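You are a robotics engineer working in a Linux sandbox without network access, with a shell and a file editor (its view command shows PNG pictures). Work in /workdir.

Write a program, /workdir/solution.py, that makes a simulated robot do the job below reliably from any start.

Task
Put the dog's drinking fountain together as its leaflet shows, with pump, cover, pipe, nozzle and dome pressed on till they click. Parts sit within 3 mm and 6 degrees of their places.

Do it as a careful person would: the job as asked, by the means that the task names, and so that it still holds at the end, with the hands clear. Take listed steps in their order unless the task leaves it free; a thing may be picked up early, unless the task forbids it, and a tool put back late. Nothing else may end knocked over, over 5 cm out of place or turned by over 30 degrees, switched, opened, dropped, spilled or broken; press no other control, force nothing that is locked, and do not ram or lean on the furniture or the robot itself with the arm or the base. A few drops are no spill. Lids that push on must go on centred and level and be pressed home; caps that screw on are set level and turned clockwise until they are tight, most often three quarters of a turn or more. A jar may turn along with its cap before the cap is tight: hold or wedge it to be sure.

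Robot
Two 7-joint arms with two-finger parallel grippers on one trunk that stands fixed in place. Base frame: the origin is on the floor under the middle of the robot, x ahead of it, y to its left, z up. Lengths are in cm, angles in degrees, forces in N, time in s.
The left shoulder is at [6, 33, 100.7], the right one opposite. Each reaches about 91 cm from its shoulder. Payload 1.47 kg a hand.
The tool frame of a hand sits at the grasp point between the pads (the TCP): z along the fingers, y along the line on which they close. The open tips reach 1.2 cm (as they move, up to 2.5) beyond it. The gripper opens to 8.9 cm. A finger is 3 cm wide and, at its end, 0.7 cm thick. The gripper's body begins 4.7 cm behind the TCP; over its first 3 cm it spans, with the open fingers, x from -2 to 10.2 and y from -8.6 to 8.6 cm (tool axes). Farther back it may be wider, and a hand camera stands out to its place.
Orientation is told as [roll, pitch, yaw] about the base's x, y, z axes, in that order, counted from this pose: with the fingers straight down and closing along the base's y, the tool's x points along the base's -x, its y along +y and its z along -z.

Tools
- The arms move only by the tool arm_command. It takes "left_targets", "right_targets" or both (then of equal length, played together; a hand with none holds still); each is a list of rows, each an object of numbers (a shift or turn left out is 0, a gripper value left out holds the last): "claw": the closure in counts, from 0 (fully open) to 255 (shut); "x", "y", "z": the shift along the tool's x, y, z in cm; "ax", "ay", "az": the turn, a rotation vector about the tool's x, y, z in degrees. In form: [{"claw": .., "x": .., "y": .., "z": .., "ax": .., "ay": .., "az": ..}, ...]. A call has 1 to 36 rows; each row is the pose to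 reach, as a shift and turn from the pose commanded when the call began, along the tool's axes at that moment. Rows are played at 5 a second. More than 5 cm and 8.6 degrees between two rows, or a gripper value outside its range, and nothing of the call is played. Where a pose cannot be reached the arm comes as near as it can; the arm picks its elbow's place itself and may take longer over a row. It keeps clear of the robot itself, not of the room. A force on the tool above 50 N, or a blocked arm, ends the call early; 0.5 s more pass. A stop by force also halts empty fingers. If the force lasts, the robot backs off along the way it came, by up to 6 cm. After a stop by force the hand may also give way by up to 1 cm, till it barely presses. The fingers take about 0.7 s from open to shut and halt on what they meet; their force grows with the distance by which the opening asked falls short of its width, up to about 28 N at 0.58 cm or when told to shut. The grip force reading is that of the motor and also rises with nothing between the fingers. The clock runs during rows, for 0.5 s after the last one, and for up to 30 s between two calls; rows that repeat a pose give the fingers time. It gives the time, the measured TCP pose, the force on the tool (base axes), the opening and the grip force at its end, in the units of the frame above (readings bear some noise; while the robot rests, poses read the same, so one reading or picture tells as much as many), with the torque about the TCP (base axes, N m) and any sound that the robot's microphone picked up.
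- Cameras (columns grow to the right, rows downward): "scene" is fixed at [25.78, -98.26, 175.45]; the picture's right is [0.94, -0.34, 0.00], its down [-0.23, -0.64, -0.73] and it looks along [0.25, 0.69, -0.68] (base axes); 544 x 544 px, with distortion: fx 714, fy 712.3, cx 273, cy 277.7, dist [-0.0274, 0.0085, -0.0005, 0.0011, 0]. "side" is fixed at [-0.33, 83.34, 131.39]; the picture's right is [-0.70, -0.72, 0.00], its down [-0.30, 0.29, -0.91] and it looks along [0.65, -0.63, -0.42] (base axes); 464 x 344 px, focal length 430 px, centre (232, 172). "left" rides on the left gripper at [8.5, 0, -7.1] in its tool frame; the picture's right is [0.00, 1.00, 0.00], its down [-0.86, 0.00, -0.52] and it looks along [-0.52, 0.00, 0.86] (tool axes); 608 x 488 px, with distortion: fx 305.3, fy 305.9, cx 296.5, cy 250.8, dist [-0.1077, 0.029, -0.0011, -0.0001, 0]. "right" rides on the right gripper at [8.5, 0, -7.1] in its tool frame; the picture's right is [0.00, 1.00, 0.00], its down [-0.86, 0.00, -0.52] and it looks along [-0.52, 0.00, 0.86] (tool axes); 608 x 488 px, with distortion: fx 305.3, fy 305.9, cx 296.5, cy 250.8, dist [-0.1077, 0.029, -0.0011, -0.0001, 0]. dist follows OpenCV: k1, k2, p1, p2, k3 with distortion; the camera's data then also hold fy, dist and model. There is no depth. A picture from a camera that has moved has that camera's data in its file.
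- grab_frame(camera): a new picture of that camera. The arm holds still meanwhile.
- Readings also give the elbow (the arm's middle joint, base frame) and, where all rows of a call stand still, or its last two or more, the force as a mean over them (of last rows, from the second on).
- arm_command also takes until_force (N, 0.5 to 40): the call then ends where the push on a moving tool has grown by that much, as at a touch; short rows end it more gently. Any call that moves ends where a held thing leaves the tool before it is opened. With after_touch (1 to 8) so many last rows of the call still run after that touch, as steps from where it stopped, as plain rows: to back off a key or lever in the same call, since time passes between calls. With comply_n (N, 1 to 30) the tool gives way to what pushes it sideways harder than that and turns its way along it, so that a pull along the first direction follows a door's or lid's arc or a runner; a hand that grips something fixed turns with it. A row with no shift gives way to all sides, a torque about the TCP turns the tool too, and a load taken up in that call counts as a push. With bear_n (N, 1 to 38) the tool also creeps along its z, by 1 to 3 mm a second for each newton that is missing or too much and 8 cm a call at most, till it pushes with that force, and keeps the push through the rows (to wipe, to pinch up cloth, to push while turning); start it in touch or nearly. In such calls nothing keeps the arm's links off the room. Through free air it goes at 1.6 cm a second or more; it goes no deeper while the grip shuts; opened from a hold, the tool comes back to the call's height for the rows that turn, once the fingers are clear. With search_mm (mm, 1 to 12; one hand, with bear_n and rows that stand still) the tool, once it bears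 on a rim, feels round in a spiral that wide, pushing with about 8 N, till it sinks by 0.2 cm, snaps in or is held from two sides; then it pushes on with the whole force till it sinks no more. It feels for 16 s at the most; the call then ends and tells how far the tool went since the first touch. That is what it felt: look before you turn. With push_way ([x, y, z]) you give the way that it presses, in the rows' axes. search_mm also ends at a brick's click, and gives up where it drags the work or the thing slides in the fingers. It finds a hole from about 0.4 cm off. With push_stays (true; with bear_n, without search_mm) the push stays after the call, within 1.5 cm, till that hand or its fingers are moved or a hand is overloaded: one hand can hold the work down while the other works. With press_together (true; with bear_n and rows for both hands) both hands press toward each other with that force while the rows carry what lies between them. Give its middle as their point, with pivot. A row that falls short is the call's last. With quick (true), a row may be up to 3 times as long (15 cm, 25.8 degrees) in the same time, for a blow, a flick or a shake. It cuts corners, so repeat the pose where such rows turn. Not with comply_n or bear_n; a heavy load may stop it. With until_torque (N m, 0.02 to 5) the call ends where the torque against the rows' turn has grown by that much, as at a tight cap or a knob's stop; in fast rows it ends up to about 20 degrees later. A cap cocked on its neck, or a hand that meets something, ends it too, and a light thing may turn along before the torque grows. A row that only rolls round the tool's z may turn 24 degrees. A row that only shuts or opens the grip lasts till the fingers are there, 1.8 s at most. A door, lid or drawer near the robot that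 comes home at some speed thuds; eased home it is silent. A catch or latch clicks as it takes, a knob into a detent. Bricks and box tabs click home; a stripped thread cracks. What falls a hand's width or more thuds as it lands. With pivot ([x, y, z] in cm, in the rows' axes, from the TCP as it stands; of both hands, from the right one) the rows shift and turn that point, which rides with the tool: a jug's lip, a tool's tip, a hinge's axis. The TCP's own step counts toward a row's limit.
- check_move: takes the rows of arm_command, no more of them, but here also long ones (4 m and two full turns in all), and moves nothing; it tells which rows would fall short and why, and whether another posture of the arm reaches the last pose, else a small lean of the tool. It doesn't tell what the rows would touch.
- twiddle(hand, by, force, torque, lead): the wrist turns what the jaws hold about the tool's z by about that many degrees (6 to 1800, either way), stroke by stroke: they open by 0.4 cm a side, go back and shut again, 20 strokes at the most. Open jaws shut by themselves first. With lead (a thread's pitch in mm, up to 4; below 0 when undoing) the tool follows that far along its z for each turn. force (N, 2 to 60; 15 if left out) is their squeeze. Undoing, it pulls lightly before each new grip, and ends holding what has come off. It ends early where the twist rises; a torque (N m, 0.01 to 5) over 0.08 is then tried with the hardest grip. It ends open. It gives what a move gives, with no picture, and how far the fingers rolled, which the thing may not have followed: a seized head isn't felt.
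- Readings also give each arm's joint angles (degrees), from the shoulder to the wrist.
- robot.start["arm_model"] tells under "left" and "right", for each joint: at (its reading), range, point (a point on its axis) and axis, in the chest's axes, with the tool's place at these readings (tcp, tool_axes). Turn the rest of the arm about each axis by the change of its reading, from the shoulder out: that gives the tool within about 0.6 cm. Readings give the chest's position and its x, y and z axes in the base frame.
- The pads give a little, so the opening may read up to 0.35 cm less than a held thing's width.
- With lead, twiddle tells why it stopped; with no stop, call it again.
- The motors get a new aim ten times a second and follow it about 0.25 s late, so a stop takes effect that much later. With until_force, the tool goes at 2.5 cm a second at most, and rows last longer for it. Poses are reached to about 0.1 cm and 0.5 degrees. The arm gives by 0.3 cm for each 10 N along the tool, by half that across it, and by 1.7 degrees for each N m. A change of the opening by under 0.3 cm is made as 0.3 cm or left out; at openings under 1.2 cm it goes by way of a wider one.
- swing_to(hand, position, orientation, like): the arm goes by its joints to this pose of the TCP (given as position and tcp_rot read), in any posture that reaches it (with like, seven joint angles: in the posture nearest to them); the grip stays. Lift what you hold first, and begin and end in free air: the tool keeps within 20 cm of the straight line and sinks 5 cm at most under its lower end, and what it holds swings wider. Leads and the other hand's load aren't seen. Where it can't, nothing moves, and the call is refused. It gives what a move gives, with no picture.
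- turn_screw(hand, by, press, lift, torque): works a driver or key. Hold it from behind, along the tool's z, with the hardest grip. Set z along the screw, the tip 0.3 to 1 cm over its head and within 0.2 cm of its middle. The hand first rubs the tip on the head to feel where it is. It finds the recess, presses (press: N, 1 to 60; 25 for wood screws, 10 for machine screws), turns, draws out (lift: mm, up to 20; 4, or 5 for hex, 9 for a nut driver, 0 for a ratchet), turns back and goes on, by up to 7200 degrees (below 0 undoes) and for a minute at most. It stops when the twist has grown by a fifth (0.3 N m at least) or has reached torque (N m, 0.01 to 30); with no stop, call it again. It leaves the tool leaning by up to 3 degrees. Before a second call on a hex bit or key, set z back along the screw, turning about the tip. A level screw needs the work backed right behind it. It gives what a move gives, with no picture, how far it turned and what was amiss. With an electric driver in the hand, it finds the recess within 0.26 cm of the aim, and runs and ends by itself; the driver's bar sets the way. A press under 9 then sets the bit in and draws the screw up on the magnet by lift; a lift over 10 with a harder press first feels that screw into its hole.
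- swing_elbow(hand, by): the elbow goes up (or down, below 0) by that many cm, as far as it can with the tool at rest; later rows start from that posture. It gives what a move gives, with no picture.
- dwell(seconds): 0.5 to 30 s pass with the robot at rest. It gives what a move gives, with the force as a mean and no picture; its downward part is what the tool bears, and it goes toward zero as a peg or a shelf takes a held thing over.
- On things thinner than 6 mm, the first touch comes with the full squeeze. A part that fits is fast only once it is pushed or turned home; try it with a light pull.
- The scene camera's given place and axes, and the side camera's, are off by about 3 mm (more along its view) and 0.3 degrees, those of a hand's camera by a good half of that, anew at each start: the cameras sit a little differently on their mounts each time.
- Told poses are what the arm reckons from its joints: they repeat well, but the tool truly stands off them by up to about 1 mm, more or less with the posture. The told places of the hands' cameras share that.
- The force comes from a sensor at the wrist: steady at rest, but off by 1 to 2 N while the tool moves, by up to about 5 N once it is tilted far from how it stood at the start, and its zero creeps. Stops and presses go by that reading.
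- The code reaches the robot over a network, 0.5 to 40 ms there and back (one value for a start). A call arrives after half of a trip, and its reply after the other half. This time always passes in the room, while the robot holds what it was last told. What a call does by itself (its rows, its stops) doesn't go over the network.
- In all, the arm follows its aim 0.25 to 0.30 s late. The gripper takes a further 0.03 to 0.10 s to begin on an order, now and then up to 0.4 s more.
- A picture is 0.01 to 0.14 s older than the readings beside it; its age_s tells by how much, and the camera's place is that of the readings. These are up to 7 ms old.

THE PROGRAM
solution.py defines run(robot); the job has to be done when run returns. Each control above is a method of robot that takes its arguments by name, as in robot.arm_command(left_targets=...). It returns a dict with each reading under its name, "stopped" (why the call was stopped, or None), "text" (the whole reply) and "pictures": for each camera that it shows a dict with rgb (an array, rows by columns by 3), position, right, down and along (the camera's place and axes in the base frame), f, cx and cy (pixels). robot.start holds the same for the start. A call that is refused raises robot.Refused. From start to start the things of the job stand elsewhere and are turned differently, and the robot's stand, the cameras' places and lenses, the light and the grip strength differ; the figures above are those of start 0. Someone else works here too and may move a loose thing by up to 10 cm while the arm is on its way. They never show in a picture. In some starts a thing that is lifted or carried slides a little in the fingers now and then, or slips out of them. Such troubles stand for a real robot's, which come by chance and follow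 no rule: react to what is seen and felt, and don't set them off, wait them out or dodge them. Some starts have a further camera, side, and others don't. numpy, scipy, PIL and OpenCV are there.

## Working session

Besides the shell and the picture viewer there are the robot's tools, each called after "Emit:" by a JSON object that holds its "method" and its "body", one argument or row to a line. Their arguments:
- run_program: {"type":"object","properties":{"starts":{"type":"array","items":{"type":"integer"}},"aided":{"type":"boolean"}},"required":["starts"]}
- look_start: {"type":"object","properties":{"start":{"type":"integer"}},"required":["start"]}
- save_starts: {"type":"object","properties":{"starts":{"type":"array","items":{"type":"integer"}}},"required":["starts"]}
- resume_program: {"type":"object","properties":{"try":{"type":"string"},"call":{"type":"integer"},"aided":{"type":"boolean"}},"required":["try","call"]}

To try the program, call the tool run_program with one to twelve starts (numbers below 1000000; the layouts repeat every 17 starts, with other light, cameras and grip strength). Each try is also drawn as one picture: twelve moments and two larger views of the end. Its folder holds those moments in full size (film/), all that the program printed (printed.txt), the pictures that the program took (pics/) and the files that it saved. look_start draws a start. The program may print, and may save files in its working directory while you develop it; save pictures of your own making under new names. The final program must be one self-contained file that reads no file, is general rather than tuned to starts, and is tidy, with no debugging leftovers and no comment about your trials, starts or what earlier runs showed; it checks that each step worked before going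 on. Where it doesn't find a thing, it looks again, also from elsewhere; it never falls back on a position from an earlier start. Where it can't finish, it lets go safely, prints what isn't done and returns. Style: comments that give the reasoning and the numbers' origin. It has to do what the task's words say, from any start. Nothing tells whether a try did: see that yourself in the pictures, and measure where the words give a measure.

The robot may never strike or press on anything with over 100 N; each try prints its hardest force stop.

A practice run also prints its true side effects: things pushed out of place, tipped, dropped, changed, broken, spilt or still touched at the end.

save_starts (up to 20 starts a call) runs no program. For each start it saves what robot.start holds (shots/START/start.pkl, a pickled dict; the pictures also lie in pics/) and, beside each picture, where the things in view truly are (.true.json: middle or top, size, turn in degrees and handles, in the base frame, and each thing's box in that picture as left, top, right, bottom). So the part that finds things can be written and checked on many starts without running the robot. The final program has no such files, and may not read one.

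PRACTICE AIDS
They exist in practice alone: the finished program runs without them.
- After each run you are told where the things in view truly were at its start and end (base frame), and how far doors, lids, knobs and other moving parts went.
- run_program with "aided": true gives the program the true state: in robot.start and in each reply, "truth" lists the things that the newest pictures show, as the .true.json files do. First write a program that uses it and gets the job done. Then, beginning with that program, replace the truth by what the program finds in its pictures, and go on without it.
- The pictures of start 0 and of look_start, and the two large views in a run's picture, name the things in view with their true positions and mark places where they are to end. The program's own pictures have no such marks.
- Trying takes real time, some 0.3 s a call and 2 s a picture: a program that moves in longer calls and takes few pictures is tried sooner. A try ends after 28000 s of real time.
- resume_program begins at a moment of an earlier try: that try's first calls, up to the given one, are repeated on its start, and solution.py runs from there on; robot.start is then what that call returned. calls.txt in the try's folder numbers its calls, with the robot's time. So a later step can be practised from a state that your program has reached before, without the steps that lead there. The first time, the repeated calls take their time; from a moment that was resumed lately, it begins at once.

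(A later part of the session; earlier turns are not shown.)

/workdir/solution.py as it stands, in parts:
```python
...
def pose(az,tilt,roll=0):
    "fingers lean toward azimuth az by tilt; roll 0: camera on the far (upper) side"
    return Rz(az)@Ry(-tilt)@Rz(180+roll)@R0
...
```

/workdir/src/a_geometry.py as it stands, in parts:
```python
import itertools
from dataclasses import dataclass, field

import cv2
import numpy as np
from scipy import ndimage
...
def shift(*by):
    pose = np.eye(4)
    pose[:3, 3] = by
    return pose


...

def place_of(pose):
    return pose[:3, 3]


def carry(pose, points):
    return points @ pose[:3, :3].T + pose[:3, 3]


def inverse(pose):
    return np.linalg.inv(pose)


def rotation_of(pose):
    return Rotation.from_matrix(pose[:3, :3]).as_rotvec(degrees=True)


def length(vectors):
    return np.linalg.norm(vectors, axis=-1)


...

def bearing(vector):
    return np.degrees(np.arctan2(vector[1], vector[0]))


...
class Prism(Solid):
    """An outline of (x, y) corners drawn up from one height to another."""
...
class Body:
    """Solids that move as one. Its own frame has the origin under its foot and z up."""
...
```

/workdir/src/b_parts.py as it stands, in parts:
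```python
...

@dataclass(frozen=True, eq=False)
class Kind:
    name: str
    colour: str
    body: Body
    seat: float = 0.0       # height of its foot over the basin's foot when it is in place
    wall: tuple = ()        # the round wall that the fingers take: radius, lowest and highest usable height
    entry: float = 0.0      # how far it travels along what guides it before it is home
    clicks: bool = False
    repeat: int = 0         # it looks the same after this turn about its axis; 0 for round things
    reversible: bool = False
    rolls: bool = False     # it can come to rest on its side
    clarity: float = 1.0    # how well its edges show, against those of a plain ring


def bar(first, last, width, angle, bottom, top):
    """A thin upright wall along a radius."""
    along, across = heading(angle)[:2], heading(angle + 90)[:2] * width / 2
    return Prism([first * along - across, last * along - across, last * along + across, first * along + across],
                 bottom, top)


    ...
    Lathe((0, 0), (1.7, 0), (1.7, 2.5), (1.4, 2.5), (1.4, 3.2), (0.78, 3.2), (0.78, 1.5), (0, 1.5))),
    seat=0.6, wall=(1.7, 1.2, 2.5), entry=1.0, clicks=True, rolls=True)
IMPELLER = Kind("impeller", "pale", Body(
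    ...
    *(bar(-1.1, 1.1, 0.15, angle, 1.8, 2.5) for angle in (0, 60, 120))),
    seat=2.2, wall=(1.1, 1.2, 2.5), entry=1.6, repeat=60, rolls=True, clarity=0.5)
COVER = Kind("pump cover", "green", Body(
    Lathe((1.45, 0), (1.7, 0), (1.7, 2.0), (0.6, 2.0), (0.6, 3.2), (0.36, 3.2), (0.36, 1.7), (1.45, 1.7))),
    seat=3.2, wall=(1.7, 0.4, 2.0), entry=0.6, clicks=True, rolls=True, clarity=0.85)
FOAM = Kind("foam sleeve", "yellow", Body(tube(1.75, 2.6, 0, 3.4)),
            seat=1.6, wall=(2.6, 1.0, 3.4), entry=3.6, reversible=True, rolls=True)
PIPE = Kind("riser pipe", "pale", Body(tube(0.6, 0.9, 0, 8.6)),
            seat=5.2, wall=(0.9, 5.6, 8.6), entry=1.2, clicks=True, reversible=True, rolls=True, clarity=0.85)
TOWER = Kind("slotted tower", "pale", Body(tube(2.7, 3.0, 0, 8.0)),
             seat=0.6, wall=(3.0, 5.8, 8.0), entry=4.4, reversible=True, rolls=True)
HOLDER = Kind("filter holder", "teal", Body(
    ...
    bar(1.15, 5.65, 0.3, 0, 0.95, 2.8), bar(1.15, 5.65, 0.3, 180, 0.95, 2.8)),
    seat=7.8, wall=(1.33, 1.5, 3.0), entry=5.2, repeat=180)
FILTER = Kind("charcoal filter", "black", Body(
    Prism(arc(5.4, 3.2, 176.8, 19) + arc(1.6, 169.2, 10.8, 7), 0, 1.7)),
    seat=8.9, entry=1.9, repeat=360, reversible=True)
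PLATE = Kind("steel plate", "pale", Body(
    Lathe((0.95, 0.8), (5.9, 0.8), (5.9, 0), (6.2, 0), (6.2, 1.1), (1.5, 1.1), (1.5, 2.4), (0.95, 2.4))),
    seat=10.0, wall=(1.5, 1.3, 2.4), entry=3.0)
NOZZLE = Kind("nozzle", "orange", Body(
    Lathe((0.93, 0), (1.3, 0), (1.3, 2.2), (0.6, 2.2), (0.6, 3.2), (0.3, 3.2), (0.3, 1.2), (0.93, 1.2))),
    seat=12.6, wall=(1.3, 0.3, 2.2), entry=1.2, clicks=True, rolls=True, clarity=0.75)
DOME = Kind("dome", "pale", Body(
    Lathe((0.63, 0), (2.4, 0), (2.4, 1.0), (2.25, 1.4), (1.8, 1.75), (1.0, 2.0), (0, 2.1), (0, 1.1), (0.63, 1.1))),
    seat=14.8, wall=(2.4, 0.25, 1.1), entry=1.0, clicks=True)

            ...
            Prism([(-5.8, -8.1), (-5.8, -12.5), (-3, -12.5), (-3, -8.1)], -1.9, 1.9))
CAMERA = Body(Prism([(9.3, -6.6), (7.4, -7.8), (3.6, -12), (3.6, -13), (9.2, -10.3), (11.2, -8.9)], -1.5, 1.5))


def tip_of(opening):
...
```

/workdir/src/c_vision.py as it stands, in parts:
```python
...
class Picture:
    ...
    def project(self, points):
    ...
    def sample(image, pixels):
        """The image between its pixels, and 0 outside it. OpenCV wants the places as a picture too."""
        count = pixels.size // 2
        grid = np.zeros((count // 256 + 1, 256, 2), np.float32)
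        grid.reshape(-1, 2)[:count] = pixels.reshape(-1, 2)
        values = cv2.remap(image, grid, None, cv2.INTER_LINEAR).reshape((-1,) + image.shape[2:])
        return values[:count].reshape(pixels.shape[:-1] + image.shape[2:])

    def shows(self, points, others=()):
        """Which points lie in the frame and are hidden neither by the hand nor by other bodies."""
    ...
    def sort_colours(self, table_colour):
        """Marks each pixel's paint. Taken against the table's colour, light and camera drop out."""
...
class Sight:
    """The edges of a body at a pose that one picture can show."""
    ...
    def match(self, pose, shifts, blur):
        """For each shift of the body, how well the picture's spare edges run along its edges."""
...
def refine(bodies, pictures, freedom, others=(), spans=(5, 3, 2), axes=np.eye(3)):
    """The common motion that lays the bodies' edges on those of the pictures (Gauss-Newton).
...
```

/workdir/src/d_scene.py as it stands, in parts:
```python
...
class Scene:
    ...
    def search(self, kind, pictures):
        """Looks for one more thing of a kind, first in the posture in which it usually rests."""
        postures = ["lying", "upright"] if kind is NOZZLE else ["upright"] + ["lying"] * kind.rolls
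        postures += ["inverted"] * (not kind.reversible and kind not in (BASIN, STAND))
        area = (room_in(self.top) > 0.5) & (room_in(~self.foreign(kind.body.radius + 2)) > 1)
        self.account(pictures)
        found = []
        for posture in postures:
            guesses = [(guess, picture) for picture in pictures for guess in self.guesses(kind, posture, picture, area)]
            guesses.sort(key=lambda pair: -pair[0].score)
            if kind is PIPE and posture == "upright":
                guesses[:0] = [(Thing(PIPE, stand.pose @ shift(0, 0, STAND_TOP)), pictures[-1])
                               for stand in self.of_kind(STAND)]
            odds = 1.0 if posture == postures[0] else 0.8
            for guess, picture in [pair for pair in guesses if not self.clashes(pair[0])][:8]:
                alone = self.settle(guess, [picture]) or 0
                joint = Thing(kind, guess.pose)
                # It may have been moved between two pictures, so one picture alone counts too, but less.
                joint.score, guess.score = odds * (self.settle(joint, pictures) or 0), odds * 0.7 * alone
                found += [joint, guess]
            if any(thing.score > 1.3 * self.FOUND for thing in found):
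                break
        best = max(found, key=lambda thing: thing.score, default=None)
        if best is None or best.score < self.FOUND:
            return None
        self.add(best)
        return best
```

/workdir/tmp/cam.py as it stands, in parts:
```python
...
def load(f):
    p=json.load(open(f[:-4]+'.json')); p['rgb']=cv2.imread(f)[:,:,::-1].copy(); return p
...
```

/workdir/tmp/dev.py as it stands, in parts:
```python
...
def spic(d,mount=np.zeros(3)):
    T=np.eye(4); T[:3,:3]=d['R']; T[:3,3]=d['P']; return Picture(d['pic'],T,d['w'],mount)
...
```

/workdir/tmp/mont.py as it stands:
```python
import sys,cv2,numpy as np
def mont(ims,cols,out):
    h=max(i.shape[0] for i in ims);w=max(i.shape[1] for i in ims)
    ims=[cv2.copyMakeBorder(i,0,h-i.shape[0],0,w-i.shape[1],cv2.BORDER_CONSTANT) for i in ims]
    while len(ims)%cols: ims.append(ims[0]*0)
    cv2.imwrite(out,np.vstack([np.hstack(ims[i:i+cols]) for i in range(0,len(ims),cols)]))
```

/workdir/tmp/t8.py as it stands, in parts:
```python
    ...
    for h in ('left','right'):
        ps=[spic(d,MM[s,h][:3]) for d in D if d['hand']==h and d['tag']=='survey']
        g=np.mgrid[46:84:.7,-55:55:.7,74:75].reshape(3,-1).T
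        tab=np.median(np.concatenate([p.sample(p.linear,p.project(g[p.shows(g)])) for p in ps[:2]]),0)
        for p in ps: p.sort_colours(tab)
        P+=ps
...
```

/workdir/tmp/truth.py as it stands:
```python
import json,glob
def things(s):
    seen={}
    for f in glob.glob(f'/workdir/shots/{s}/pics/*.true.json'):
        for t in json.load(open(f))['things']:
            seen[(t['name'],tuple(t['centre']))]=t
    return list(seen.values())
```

```bash
cd /workdir; cut -c1-230 runs/009_start8/printed.txt | head -60; grep -n "stopp\|touch\|push" runs/007_start8/printed.txt | cut -c1-260 | head -20; ls runs/009_start8 runs/009_start8/pics | head -30; tail -3 runs/007_start8/calls.txt; python -c "
import pickle
d=pickle.load(open('shots/0/start.pkl','rb')); print(d['arm_model']['right']['axis'][6])"
```

```text
===== f1
right -> [49.43 -6.91 92.  ] at [49.51, -6.86, 92.03] [0.1, 0.2, 91.7] F [0.2, 0.3, -0.1] T [-0.03, 0.02, 0.0] w 6.41 0.0 q [19.6, 10.1, 12.1, 112.7, -2.7, 57.6, 121.3] t 266.2 None []
right -> [49.43 -6.91 81.27] at [49.47, -6.89, 81.24] [0.1, 0.2, 91.9] F [-0.4, -0.3, 0.5] T [0.05, -0.06, -0.01] w 6.41 0.0 q [20.7, 19.9, 10.7, 119.1, -5.6, 41.6, 123.1] t 267.6 None []
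right -> [49.43 -6.91 77.27] at [49.32, -6.91, 77.24] [0.1, 0.2, 91.9] F [0.0, 0.3, -0.1] T [-0.04, -0.01, -0.01] w 6.41 0.1 q [21.5, 24.6, 9.7, 120.1, -7.0, 36.0, 124.1] t 268.9 None []
right grip 255 at [49.32, -6.89, 77.28] [0.1, 0.1, 91.9] F [0.1, 0.0, 0.0] T [0.0, 0.0, 0.0] w 4.73 27.9 q [21.5, 24.5, 9.7, 120.1, -7.0, 36.0, 124.1] t 270.4 None []
{'name': 'charcoal filter', 'centre': [49.7, -10.3, 74.9], 'size': [10.7, 5.1, 1.7], 'yaw': -89.0, 'tilt': 0, 'foot_top_z': [74.0, 75.7]}
right -> [49.43 -6.91 93.  ] at [49.43, -6.92, 93.02] [0.1, 0.1, 91.9] F [0.0, 0.1, -0.6] T [-0.01, -0.03, -0.01] w 4.68 28.0 q [20.5, 9.2, 11.0, 112.1, -2.1, 59.0, 120.6] t 272.3 None []
{'name': 'charcoal filter', 'centre': [49.8, -10.3, 90.6], 'size': [10.7, 5.1, 1.7], 'yaw': -89.0, 'tilt': 0, 'foot_top_z': [89.8, 91.5]}
right -> [64.65  2.07 92.28] at [64.72, 2.03, 92.33] [-0.4, -0.1, 151.3] F [-0.6, -0.1, 0.1] T [0.03, -0.1, 0.0] w 4.68 28.1 q [22.8, 49.8, 16.2, 52.1, -12.3, 79.2, 64.4] t 274.5 None []
right -> [64.65  2.07 88.78] at [64.61, 2.08, 88.8] [-0.5, 0.0, 151.1] F [0.2, 0.1, 0.3] T [-0.01, 0.02, 0.01] w 4.68 28.4 q [22.3, 49.9, 15.9, 57.8, -12.4, 73.4, 65.1] t 275.4 None []
{'name': 'charcoal filter', 'centre': [67.7, 0.6, 86.4], 'size': [10.7, 5.1, 1.7], 'yaw': -30.0, 'tilt': 0, 'foot_top_z': [85.5, 87.2]}
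right -> [64.65  2.07 85.28] at [64.63, 2.12, 87.03] [-0.6, -0.1, 151.2] F [-0.2, -0.1, 0.3] T [0.06, -0.05, -0.01] w 4.68 27.4 q [22.1, 50.4, 15.7, 59.9, -12.4, 70.7, 65.2] t 277.7 stopped in row 8 (right hand): the force on the 
   touch foot=83.75 z [64.63, 2.12, 87.03] F [-0.2, -0.1, 0.3] w 4.68 stopped in row 8 (right hand): the force on the tool changed by as much as was asked; the commanded pose now lies on the row's line, as far along as t [('stoppe
right grip 88.92045454545453 at [64.58, 2.02, 87.02] [-0.1, -0.1, 151.2] F [-0.3, 0.2, 0.2] T [-0.03, -0.05, -0.01] w 5.77 0.0 q [22.4, 50.7, 15.6, 59.2, -12.5, 71.5, 65.2] t 278.7 None []
{'name': 'charcoal filter', 'centre': [67.7, 0.6, 83.7], 'size': [10.7, 5.1, 1.7], 'yaw': -30.0, 'tilt': 0, 'foot_top_z': [82.9, 84.6]}
right -> [64.58  2.02 94.  ] at [64.55, 2.03, 94.02] [-0.1, -0.1, 151.2] F [-0.2, 0.2, 0.3] T [-0.03, -0.03, -0.02] w 5.77 0.0 q [23.8, 50.0, 15.3, 48.8, -11.6, 82.3, 64.2] t 280.0 None []
{'name': 'charcoal filter', 'centre': [67.7, 0.6, 83.7], 'size': [10.7, 5.1, 1.7], 'yaw': -30.0, 'tilt': 0, 'foot_top_z': [82.9, 84.6]}
===== f2
right -> [ 47.17 -30.99  92.  ] at [47.13, -30.97, 91.93] [0.3, 22.0, -101.1] F [-0.6, 0.8, 0.0] T [-0.1, -0.08, -0.05] w 6.36 0.1 q [-18.7, -8.8, 11.3, 136.6, 29.7, 54.2, -104.5] t 283.6 None []
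right -> [ 47.17 -30.99  81.33] at [47.16, -30.93, 81.36] [0.2, 22.0, -101.1] F [-0.2, 0.5, 0.5] T [-0.1, -0.02, -0.02] w 6.36 0.2 q [-16.8, 4.8, 12.1, 141.5, 36.4, 36.9, -113.7] t 285.0 None []
right -> [ 47.17 -30.99  77.33] at [47.18, -31.04, 77.27] [0.3, 22.0, -101.1] F [-0.4, 0.8, -0.2] T [-0.09, -0.06, -0.05] w 6.36 0.2 q [-16.8, 11.6, 12.9, 141.4, 40.4, 30.6, -118.8] t 286.5 None []
right grip 255 at [47.39, -31.08, 77.7] [0.8, 21.9, -101.1] F [-0.4, -0.1, 7.3] T [-0.08, -0.24, -0.07] w 4.17 27.2 q [-16.7, 11.0, 12.8, 141.4, 40.2, 30.5, -118.4] t 288.2 None []
{'name': 'charcoal filter', 'centre': [48.5, -27.4, 75.1], 'size': [10.7, 5.1, 1.7], 'yaw': -97.0, 'tilt': 5, 'foot_top_z': [73.8, 76.3]}
right -> [ 47.17 -30.99  93.  ] at [47.08, -31.02, 82.49] [0.2, 21.7, -101.3] F [-0.6, 1.0, 0.1] T [-0.13, -0.07, -0.06] w 0.0 15.9 q [-16.6, 2.8, 11.6, 141.5, 35.1, 38.5, -112.1] t 289.2 stopped in row 3 (right hand): the held th
{'name': 'charcoal filter', 'centre': [50.4, -27.0, 74.9], 'size': [10.7, 5.1, 1.7], 'yaw': -100.0, 'tilt': 0, 'foot_top_z': [74.0, 75.7]}
right -> [ 47.08 -31.02  82.49] at [47.1, -30.94, 82.55] [0.0, 21.9, -159.9] F [-0.2, 0.4, -0.3] T [-0.06, -0.05, -0.01] w 0.0 15.3 q [-12.0, -3.5, 18.7, 155.1, 41.5, 9.0, -53.1] t 291.4 None []
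right -> [61.7  -2.61 92.7 ] at [61.65, -2.71, 92.69] [-0.1, 22.1, 151.0] F [0.1, 0.3, -0.1] T [-0.05, 0.0, 0.0] w 0.0 16.0 q [10.3, 29.9, 30.7, 90.9, -41.3, 59.7, 85.8] t 294.5 None []
right -> [61.7  -2.61 89.2 ] at [61.73, -2.55, 89.25] [-0.2, 22.2, 151.0] F [0.1, 0.5, -0.2] T [-0.08, -0.01, -0.01] w 0.0 15.2 q [11.2, 32.4, 29.0, 92.7, -43.5, 56.0, 88.4] t 295.5 None []
{'name': 'charcoal filter', 'centre': [50.4, -27.0, 74.9], 'size': [10.7, 5.1, 1.7], 'yaw': -100.0, 'tilt': 0, 'foot_top_z': [74.0, 75.7]}
right -> [61.7  -2.61 85.7 ] at [61.79, -2.7, 86.48] [-0.1, 22.2, 151.0] F [1.8, 0.1, -0.4] T [0.02, -0.05, 0.02] w 0.0 15.4 q [11.9, 34.3, 27.5, 94.0, -45.3, 53.1, 90.4] t 298.2 stopped in row 11 (right hand): the force on the to
   touch foot=82.78 z [61.79, -2.7, 86.48] F [1.8, 0.1, -0.4] w 0.0 stopped in row 11 (right hand): the force on the tool changed by as much as was asked; the commanded pose now lies on the row's line, as far along as  [('stopped 
right grip 88.92045454545453 at [61.72, -2.67, 86.72] [-0.3, 22.0, 150.9] F [-0.5, -0.9, 1.7] T [0.06, -0.03, 0.03] w 5.85 0.2 q [11.7, 34.0, 27.7, 94.1, -44.9, 53.1, 90.1] t 299.9 None [('heard', 'pop')]
{'name': 'charcoal filter', 'centre': [50.4, -27.0, 74.9], 'size': [10.7, 5.1, 1.7], 'yaw': -100.0, 'tilt': 0, 'foot_top_z': [74.0, 75.7]}
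right -> [61.72 -2.67 94.  ] at [61.7, -2.65, 93.89] [-0.3, 22.0, 151.0] F [0.1, -0.1, -0.3] T [0.02, -0.01, 0.02] w 5.77 0.0 q [11.2, 29.0, 29.5, 90.0, -39.5, 60.5, 84.3] t 301.3 None []
{'name': 'charcoal filter', 'centre': [50.4, -27.0, 74.9], 'size': [10.7, 5.1, 1.7], 'yaw': -100.0, 'tilt': 0, 'foot_top_z': [74.0, 75.7]}
steel drinking plate
right -> [ 75.1 -32.7  92. ] at [75.04, -32.69, 92.09] [0.3, 7.9, -179.8] F [0.1, 0.0, -0.1] T [0.01, 0.01, 0.02] w 4.48 0.0 q [-19.3, 45.2, 32.4, 67.1, -25.3, 66.3, 12.1] t 304.1 None []
right -> [ 75.1  -32.7   81.83] at [75.11, -32.69, 81.8] [0.4, 7.9, -179.9] F [0.0, 0.5, 0.1] T [-0.07, 0.0, -0.01] w 4.48 0.1 q [-19.9, 51.7, 30.8, 73.6, -30.0, 54.4, 15.4] t 305.5 None []
right -> [ 75.1  -32.7   77.83] at [75.13, -32.7, 77.82] [0.4, 7.9, -180.0] F [0.4, 0.0, 0.4] T [0.0, 0.05, 0.0] w 4.48 0.0 q [-19.0, 55.0, 29.0, 74.2, -31.1, 50.3, 16.2] t 306.9 None []
right grip 255 at [75.11, -32.69, 77.84] [0.4, 7.9, -180.0] F [0.2, 0.1, 0.3] T [0.01, -0.03, -0.02] w 2.91 28.1 q [-19.0, 54.9, 29.0, 74.3, -31.0, 50.2, 16.3] t 308.4 None []
{'name': 'steel drinking plate', 'centre': [75.1, -32.7, 75.2], 'size': [12.4, 12.4, 2.4], 'yaw': 162.0, 'tilt': 0, 'foot_top_z': [74.0, 76.4]}
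right -> [ 75.1 -32.7  92. ] at [75.04, -32.75, 92.08] [0.4, 7.9, -180.0] F [-0.2, 0.3, -1.2] T [-0.04, -0.05, 0.0] w 2.91 27.6 q [-20.1, 45.6, 33.8, 67.0, -26.6, 66.5, 12.8] t 310.1 None []
{'name': 'steel drinking plate', 'centre': [75.0, -32.8, 89.4], 'size': [12.4, 12.4, 2.4], 'yaw': 162.0, 'tilt': 0, 'foot_top_z': [88.2, 90.6]}
right -> [ 75.04 -32.75  95.08] at [75.11, -32.81, 95.09] [0.1, 8.0, -180.0] F [0.2, 0.4, -0.6] T [-0.07, 0.03, -0.01] w 2.91 27.7 q [-19.2, 44.9, 33.9, 62.9, -25.4, 70.7, 11.7] t 311.1 None []
right -> [66.3  -1.79 93.84] at [66.2, -1.87, 93.79] [0.2, 7.8, -152.7] F [-0.2, 0.5, -1.4] T [-0.07, -0.05, -0.01] w 2.91 27.4 q [2.5, 43.6, 40.0, 70.1, -29.5, 68.0, 14.5] t 314.6 None []
right -> [66.3  -1.79 92.34] at [66.35, -1.69, 92.44] [0.2, 8.0, -152.7] F [-0.6, 0.6, -0.4] T [-0.05, -0.09, 0.0] w 2.91 27.3 q [2.6, 44.4, 39.5, 71.1, -29.9, 66.1, 14.9] t 315.4 None []
right -> [66.3  -1.79 85.84] at [66.28, -1.77, 87.84] [0.1, 8.1, -152.7] F [0.2, 0.2, 0.1] T [-0.03, -0.01, 0.01] w 2.91 27.8 q [1.1, 47.0, 39.9, 75.4, -32.9, 60.5, 16.9] t 319.6 stopped in row 18 (right hand): the force on the to
   touch foot=84.00 z [66.28, -1.77, 87.84] F [0.2, 0.2, 0.1] w 2.91 stopped in row 18 (right hand): the force on the tool changed by as much as was asked; the commanded pose now lies on the row's line, as far along as  [('stopped
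   foot=84.03 rot [0.0, 8.4, -152.7] T [-0.06, -0.05, 0.01] z [66.24, -1.78, 87.87] F [1.5, 1.2, 4.1] w 2.91  []
   foot=84.02 rot [-0.1, 8.8, -152.7] T [-0.06, 0.04, -0.02] z [66.25, -1.77, 87.86] F [2.1, 1.6, 9.5] w 2.91  []
tot [-0.33360467 -0.16630481 -0.9       ]
   back z [66.24, -1.78, 87.86] F [-0.8, -0.3, 2.2] w 2.91  []
right grip 125.8522727272727 at [66.23, -1.82, 87.7] [0.0, 8.0, -152.7] F [0.1, 0.4, 0.0] T [-0.06, 0.0, 0.0] w 4.48 0.1 q [1.1, 46.9, 39.7, 75.7, -32.7, 60.2, 16.9] t 322.9 None []
{'name': 'steel drinking plate', 'centre': [66.2, -1.9, 85.2], 'size': [12.4, 12.4, 2.4], 'yaw': -170.0, 'tilt': 0, 'foot_top_z': [84.0, 86.4]}
right -> [66.23 -1.82 95.  ] at [66.28, -1.77, 94.97] [0.0, 8.1, -152.7] F [0.2, -0.1, 0.0] T [0.02, 0.02, 0.02] w 4.48 0.1 q [2.5, 43.5, 40.7, 68.6, -29.4, 69.4, 14.3] t 324.9 None []
{'name': 'steel drinking plate', 'centre': [66.2, -1.9, 85.2], 'size': [12.4, 12.4, 2.4], 'yaw': -170.0, 'tilt': 0, 'foot_top_z': [84.0, 86.4]}
right -> [ 48. -30. 102.] at [48.07, -30.0, 102.1] [0.0, -0.1, -179.9] F [-0.5, -0.2, -0.1] T [0.03, -0.08, -0.01] w 4.48 0.0 q [-35.3, -13.5, 35.8, 119.3, 8.3, 71.9, -3.0] t 327.9 None []
17:right -> [66.1  -1.79 76.94] at [66.03, -1.76, 78.66] [0.1, 0.2, -152.5] F [-0.1, 0.7, -0.2] T [-0.06, -0.01, 0.0] w 3.33 27.4 q [22.3, 53.4, 8.4, 67.5, -7.9, 59.4, 3.8] t 30.7 stopped in row 5 (right hand): the force on the tool changed by as much as was a
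18:   touch foot=74.72 z [66.03, -1.76, 78.66] F [-0.1, 0.7, -0.2] w 3.33 stopped in row 5 (right hand): the force on the tool changed by as much as was asked; the commanded pose now lies on the row's line, as far along as t [('stopped in row 5 (right hand)', 
54:left -> [66.3  -1.79 77.02] at [66.35, -1.8, 80.35] [0.0, 0.1, 149.6] F [-0.1, 0.1, 0.7] T [-0.01, -0.02, -0.01] w 2.21 27.3 q [28.6, 57.8, 2.7, 56.3, -2.5, 65.9, 0.7] t 71.2 stopped in row 6 (left hand): the force on the tool changed by as much as was aske
55:   touch foot=76.33 z [66.35, -1.8, 80.35] F [-0.1, 0.1, 0.7] w 2.21 stopped in row 6 (left hand): the force on the tool changed by as much as was asked; the commanded pose now lies on the row's line, as far along as th [('stopped in row 6 (left hand)', "th
75:right -> [66.28 -1.82 76.18] at [66.23, -1.74, 80.53] [0.1, 12.0, -152.9] F [0.3, 1.5, 0.2] T [-0.03, -0.04, 0.0] w 3.36 28.8 q [22.5, 43.1, 6.3, 86.0, -6.7, 39.2, 4.3] t 98.9 stopped in row 5 (right hand): the force on the tool changed by as much as was as
76:   touch foot=77.35 z [66.23, -1.74, 80.53] F [0.3, 1.5, 0.2] w 3.36 stopped in row 5 (right hand): the force on the tool changed by as much as was asked; the commanded pose now lies on the row's line, as far along as t [('stopped in row 5 (right hand)', "t
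117:right -> [66.27 -1.8  76.71] at [66.23, -1.72, 82.76] [-0.2, 0.1, -153.1] F [-0.3, -0.2, 0.0] T [0.03, -0.05, -0.01] w 5.01 16.3 q [24.0, 50.8, 5.7, 64.8, -4.6, 64.5, 2.6] t 142.8 stopped in row 3 (right hand): the force on the tool changed by as much as w
118:   touch foot=79.05 z [66.23, -1.72, 82.76] F [-0.3, -0.2, 0.0] w 5.01 stopped in row 3 (right hand): the force on the tool changed by as much as was asked; the commanded pose now lies on the row's line, as far along as t [('stopped in row 3 (right hand)',
159:left -> [66.31 -1.85 81.64] at [66.35, -1.84, 88.85] [0.1, 9.9, 150.3] F [0.0, -0.3, -0.7] T [0.09, -0.04, 0.01] w 1.79 27.5 q [18.0, 43.5, 18.3, 71.9, -15.0, 56.8, 7.9] t 181.4 stopped in row 4 (left hand): the force on the tool changed by as much as was 
160:   touch foot=80.21 z [66.35, -1.84, 88.85] F [0.0, -0.3, -0.7] w 1.79 stopped in row 4 (left hand): the force on the tool changed by as much as was asked; the commanded pose now lies on the row's line, as far along as th [('stopped in row 4 (left hand)', 
201:left -> [66.35 -1.72 80.73] at [66.37, -1.72, 83.26] [0.0, 10.3, 150.2] F [-0.3, -0.3, 0.4] T [0.05, -0.02, 0.01] w 5.99 27.9 q [18.4, 46.7, 16.7, 75.9, -15.8, 49.2, 8.5] t 224.3 stopped in row 12 (left hand): the force on the tool changed by as much as wa
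202:   touch foot=75.53 z [66.37, -1.72, 83.26] F [-0.3, -0.3, 0.4] w 5.99 stopped in row 12 (left hand): the force on the tool changed by as much as was asked; the commanded pose now lies on the row's line, as far along as t [('stopped in row 12 (left hand)',
223:left -> [66.32 -1.8  77.19] at [66.28, -1.75, 85.99] [0.0, 10.3, 150.2] F [-0.1, -0.1, 0.2] T [-0.02, -0.02, 0.0] w 2.69 27.7 q [17.3, 44.8, 18.6, 74.8, -16.4, 52.5, 8.7] t 253.2 stopped in row 17 (left hand): the force on the tool changed by as much as wa
224:   touch foot=81.80 z [66.28, -1.75, 85.99] F [-0.1, -0.1, 0.2] w 2.69 stopped in row 17 (left hand): the force on the tool changed by as much as was asked; the commanded pose now lies on the row's line, as far along as t [('stopped in row 17 (left hand)',
runs/009_start8:
calls.txt
film
film.png
pics
printed.txt
solution.py

runs/009_start8/pics:
276_scene.json
276_scene.png
277_side.json
277_side.png
282_right.json
282_right.png
284_right.json
284_right.png
287_right.json
287_right.png
291_right.json
291_right.png
293_right.json
293_right.png
298_right.json
298_right.png
300_right.json
300_right.png
305_right.json
305_right.png
308_right.json
239 260.0 s arm_command
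240 260.0 s grab_frame
241 263.2 s arm_command
[-0.0001, -0.0006, -1.0]
```

```bash
cd /workdir
python - <<'E'
import re
p='/workdir/src/a_geometry.py'; s=open(p).read()
s=s.replace("import itertools\nfrom dataclasses import dataclass, field\n","from dataclasses import dataclass\nfrom functools import cache\nfrom itertools import product\n")
s=s.replace("""def place_of(pose):
    return pose[:3, 3]


def carry(pose, points):
    return points @ pose[:3, :3].T + pose[:3, 3]
""","""def raised(pose, by):
    return shift(0, 0, by) @ pose


def place_of(poses):
    return poses[..., :3, 3]


def carry(poses, points):
    moved = points @ poses[..., :3, :3].swapaxes(-1, -2)
    return moved + (place_of(poses) if poses.ndim == 2 else place_of(poses)[..., None, :])
""")
s=s.replace("""def bearing(vector):
    return np.degrees(np.arctan2(vector[1], vector[0]))
""","""def gap(a, b):
    \"\"\"The distance and the angle between two poses.\"\"\"
    return np.array([length(place_of(a) - place_of(b)), length(rotation_of(inverse(a) @ b))])


def bearing(vectors):
    return np.degrees(np.arctan2(vectors[..., 1], vectors[..., 0]))
""")
open(p,'w').write(s)

p='/workdir/src/b_parts.py'; s=open(p).read()
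a=s.index('@dataclass(frozen=True'); b=s.index('def bar(')
s=s[:a]+'''@dataclass(frozen=True, eq=False)
class Kind:
    name: str
    colour: str
    body: Body
    seat: float = 0.0       # height of its foot over the basin's foot when it is in place
    entry: float = 0.0      # how far it travels along what guides it before it is home
    drop: float = 0.0       # how much of that it may slide by itself, where the hand has no room to follow
    clicks: bool = False
    wall: tuple = ()        # the round wall that the fingers take: radius, bottom and top
    face: tuple = ()        # where the fingertips press it home: their opening, and the point between them
    repeat: int = 0         # it looks the same after this turn about its axis; 0 for round things
    reversible: bool = False
    leans: tuple = ()       # the angles of its axis from the vertical when it rests on its side
    clarity: float = 1.0    # how well its edges show, against those of a plain ring


'''+s[b:]
s=s.replace("seat=0.6, wall=(1.7, 1.2, 2.5), entry=1.0, clicks=True, rolls=True)","seat=0.6, entry=1.0, clicks=True, wall=(1.7, 0, 2.5), face=(1.4, 3.2 * Z), leans=(90,))")
s=s.replace("seat=2.2, wall=(1.1, 1.2, 2.5), entry=1.6, repeat=60, rolls=True, clarity=0.5)","seat=2.2, entry=1.6, wall=(1.1, 1.2, 2.5), face=(0, 2.5 * Z), repeat=60, leans=(77, 90), clarity=0.5)")
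s=s.replace("seat=3.2, wall=(1.7, 0.4, 2.0), entry=0.6, clicks=True, rolls=True, clarity=0.85)","seat=3.2, entry=0.6, clicks=True, wall=(1.7, 0, 2.0), face=(0, 3.2 * Z), leans=(90, 132), clarity=0.85)")
s=s.replace("seat=1.6, wall=(2.6, 1.0, 3.4), entry=3.6, reversible=True, rolls=True)","seat=1.6, entry=3.6, wall=(2.6, 0, 3.4), face=(3.9, 3.4 * Z), reversible=True, leans=(90,))")
s=s.replace("seat=5.2, wall=(0.9, 5.6, 8.6), entry=1.2, clicks=True, reversible=True, rolls=True, clarity=0.85)","seat=5.2, entry=1.2, clicks=True, wall=(0.9, 0, 8.6), face=(0, 8.6 * Z), reversible=True, leans=(90,),\n            clarity=0.85)")
s=s.replace("seat=0.6, wall=(3.0, 5.8, 8.0), entry=4.4, reversible=True, rolls=True)","seat=0.6, entry=4.4, drop=0.7, wall=(3.0, 0, 8.0), face=(5.0, 8.0 * Z), reversible=True, leans=(90,))")
s=s.replace("seat=7.8, wall=(1.33, 1.5, 3.0), entry=5.2, repeat=180)","seat=7.8, entry=5.2, wall=(1.33, 1.1, 3.0), face=(3.6, 1.1 * Z), repeat=180)")
s=s.replace("seat=8.9, entry=1.9, repeat=360, reversible=True)","seat=8.9, entry=1.9, drop=1.45, face=(0, 3.2 * Y + 1.7 * Z), repeat=360, reversible=True)")
s=s.replace("seat=10.0, wall=(1.5, 1.3, 2.4), entry=3.0)","seat=10.0, entry=3.0, wall=(1.5, 1.1, 2.4), face=(4.0, 1.1 * Z))")
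s=s.replace("seat=12.6, wall=(1.3, 0.3, 2.2), entry=1.2, clicks=True, rolls=True, clarity=0.75)","seat=12.6, entry=1.2, clicks=True, wall=(1.3, 0, 2.2), face=(0, 3.2 * Z), leans=(90, 125), clarity=0.75)")
s=s.replace("seat=14.8, wall=(2.4, 0.25, 1.1), entry=1.0, clicks=True)","seat=14.8, entry=1.0, clicks=True, wall=(2.4, 0, 1.0), face=(0, 2.1 * Z))")
s=s.replace('''CAMERA = Body(Prism([(9.3, -6.6), (7.4, -7.8), (3.6, -12), (3.6, -13), (9.2, -10.3), (11.2, -8.9)], -1.5, 1.5))
''','''CAMERA = Body(Prism([(9.3, -6.6), (7.4, -7.8), (3.6, -12), (3.6, -13), (9.2, -10.3), (11.2, -8.9)], -1.5, 1.5))
CAMERA_PLACE = np.array([8.5, 0, -7.1])
''')
open(p,'w').write(s)
E
grep -n "def bar" -A60 src/b_parts.py | awk 'length>125'
```

```text
(no output)
```

```bash
cd /workdir; python - <<'E'
p='/workdir/src/c_vision.py'; s=open(p).read()
s+='''

def table_colour(pictures, level):
    """The commonest colour of the level in front of the robot, as one camera renders it."""
    points = np.mgrid[45:85:0.7, -60:60:0.7, level:level + 1].reshape(3, -1).T
    samples = np.log(np.concatenate([p.sample(p.linear, p.project(points[p.shows(points)])) for p in pictures]))
    hues = samples - samples[:, 1:2]
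    alike = np.ones(len(hues), bool)
    for _ in range(4):
        alike = length(hues - np.median(hues[alike], 0)) < 0.07
    return np.exp(np.median(hues[alike], 0) + np.median(samples[alike, 1]))


def mount_error(picture):
    """How far the camera sits from its told place, from where its picture shows the open pads."""
    pads, picture.hand = picture.hand[:2], picture.hand[2:]
    shifts = np.mgrid[(slice(-0.6, 0.61, 0.08),) * 3].reshape(3, -1).T
    rough = shift(*shifts[np.argmax(sum(Sight(picture, *pad).match(pad[1], shifts, 1.5) for pad in pads))])
    fine = refine([(body, rough @ pose) for body, pose in pads], [picture], [0.3] * 3 + [0] * 3, spans=(3, 2))
    picture.hand = pads + picture.hand
    return -place_of(fine @ rough) @ picture.tool[:3, :3]
'''
open(p,'w').write(s)
p='/workdir/src/d_scene.py'; s=open(p).read()
s=s.replace('''["lying"] * kind.rolls''','''["lying"] * bool(kind.leans)''')
open(p,'w').write(s)
p='/workdir/tmp/t8.py'; s=open(p).read()
a=s.index("        ps=[spic"); b=s.index("        for p in ps: p.sort")
s=s[:a]+'''        ds=[d for d in D if d['hand']==h and d['tag']=='survey']
        m=np.median([mount_error(spic(d)) for d in ds],0); ps=[spic(d,m) for d in ds]; tab=table_colour(ps,74)
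'''+s[b:]
open(p,'w').write(s)
E
(python tmp/t8.py 1 2 3 4 6 > tmp/a.txt 2>&1 &  python tmp/t8.py 7 9 10 11 13 > tmp/b.txt 2>&1; wait); cat tmp/a.txt tmp/b.txt
```

```text
1 35  basi 0.71; hold 0.64; plat 0.66; stan 0.54; filt 0.65; filt 0.62; towe 0.73; pipe 0.54; slee 0.69; dome 0.72; cove 0.66; nozz 0.63; pump 0.67; impe 0.41; FALSE impeller 0.27 lying [68. -7.] FALSE riser pipe 0.27 upright [55. 72.]
2 28  basi 0.70; hold 0.69; plat 0.66; stan 0.57 e0.9; filt 0.61; filt 0.53; towe 0.71; pipe 0.65; slee 0.63; dome 0.84; cove 0.57; nozz 0.66; pump 0.63; impe 0.46;
3 32  basi 0.67; hold 0.65; plat 0.64; stan 0.51 e0.8; filt 0.63; filt 0.56; towe 0.64; pipe 0.44; slee 0.71; dome 0.67; cove 0.57; nozz 0.53 a5; pump 0.69; impe 0.47; FALSE riser pipe 0.26 upright [52. 73.]
4 24  basi 0.70; hold 0.67; plat 0.61; stan 0.54; filt 0.63; filt 0.59; towe 0.44; pipe 0.62; slee 0.66; dome 0.72; cove 0.62; nozz 0.60 a7; pump 0.71; impe 0.43 e8.1 a87; FALSE impeller 0.37 upright [58. 21.]
6 26  basi 0.69; hold 0.67; plat 0.62; stan 0.54 e0.6; filt 0.70; filt 0.50; towe 0.65; pipe 0.47; slee 0.62; dome 0.73; cove 0.69; nozz 0.67; pump 0.65; impe 0.45; FALSE impeller 0.37 lying [96. 21.]
7 23  basi 0.71; filter NONE; plat 0.68; peg st NONE; filt 0.63; filt 0.58; slotte NONE; riser  NONE; slee 0.69; dome NONE; cove 0.64; nozzle NONE; pump 0.68; impe 0.38 e72.1 a71;
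9 27  basi 0.72; hold 0.65; plat 0.69; stan 0.57; filt 0.72; filt 0.65; towe 0.69; pipe 0.60; slee 0.67; dome 0.80; cove 0.63; nozz 0.56; pump 0.73; impe 0.45; FALSE riser pipe 0.31 upright [87. 68.]
10 34  basi 0.69; hold 0.64; plat 0.67; stan 0.52; filt 0.61; filt 0.56; towe 0.60; pipe 0.61; slee 0.67; dome 0.80; cove 0.62; nozz 0.66; pump 0.70; impe 0.33 t7;
11 34  basi 0.71; hold 0.67; plat 0.60; stan 0.54; filt 0.64; filt 0.58; towe 0.51; pipe 0.59; slee 0.67; dome 0.85; cove 0.68; nozz 0.61; pump 0.69; impe 0.39 t7; FALSE dome 0.26 upright [80. 17.]
13 22  basi 0.63; hold 0.72; steel  NONE; stan 0.48; charco NONE; charco NONE; towe 0.69; pipe 0.44; foam s NONE; dome NONE; pump c NONE; nozzle NONE; pump 0.51; impell NONE;
```

```bash
cd /workdir; cat > tmp/t11.py <<'E'
from dev import *
ims=[]
for s,h in ((7,'left'),(13,'right')):
    D=pickle.load(open(f'runs/010_start{s}/shots.pkl','rb'))
    ds=[d for d in D if d['hand']==h and d['tag']=='survey']
    ps=[spic(d) for d in ds]; tab=table_colour(ps,74); print(tab,[table_colour([p],74) for p in ps],[mount_error(p) for p in ps])
    for p in ps:
        p.sort_colours(tab); ims.append(cv2.resize(np.hstack([p.rgb[:,:,::-1],np.dstack([p.colours['table']*255]*3)]).astype(np.uint8),None,fx=.5,fy=.5))
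mont(ims,2,'tmp/o.png')
E
python tmp/t11.py
```

```text
[320.97 307.21 267.72] [array([338.6 , 323.67, 281.14], dtype=float32), array([302.69, 290.3 , 254.31], dtype=float32)] [array([ 0.11,  0.14, -0.03]), array([ 0.08,  0.14, -0.  ])]
[281.17 272.83 252.6 ] [array([288.23, 279.76, 259.14], dtype=float32), array([266.39, 258.36, 239.09], dtype=float32)] [array([-0.02, -0.04, -0.41]), array([-0.05, -0.11, -0.4 ])]
```

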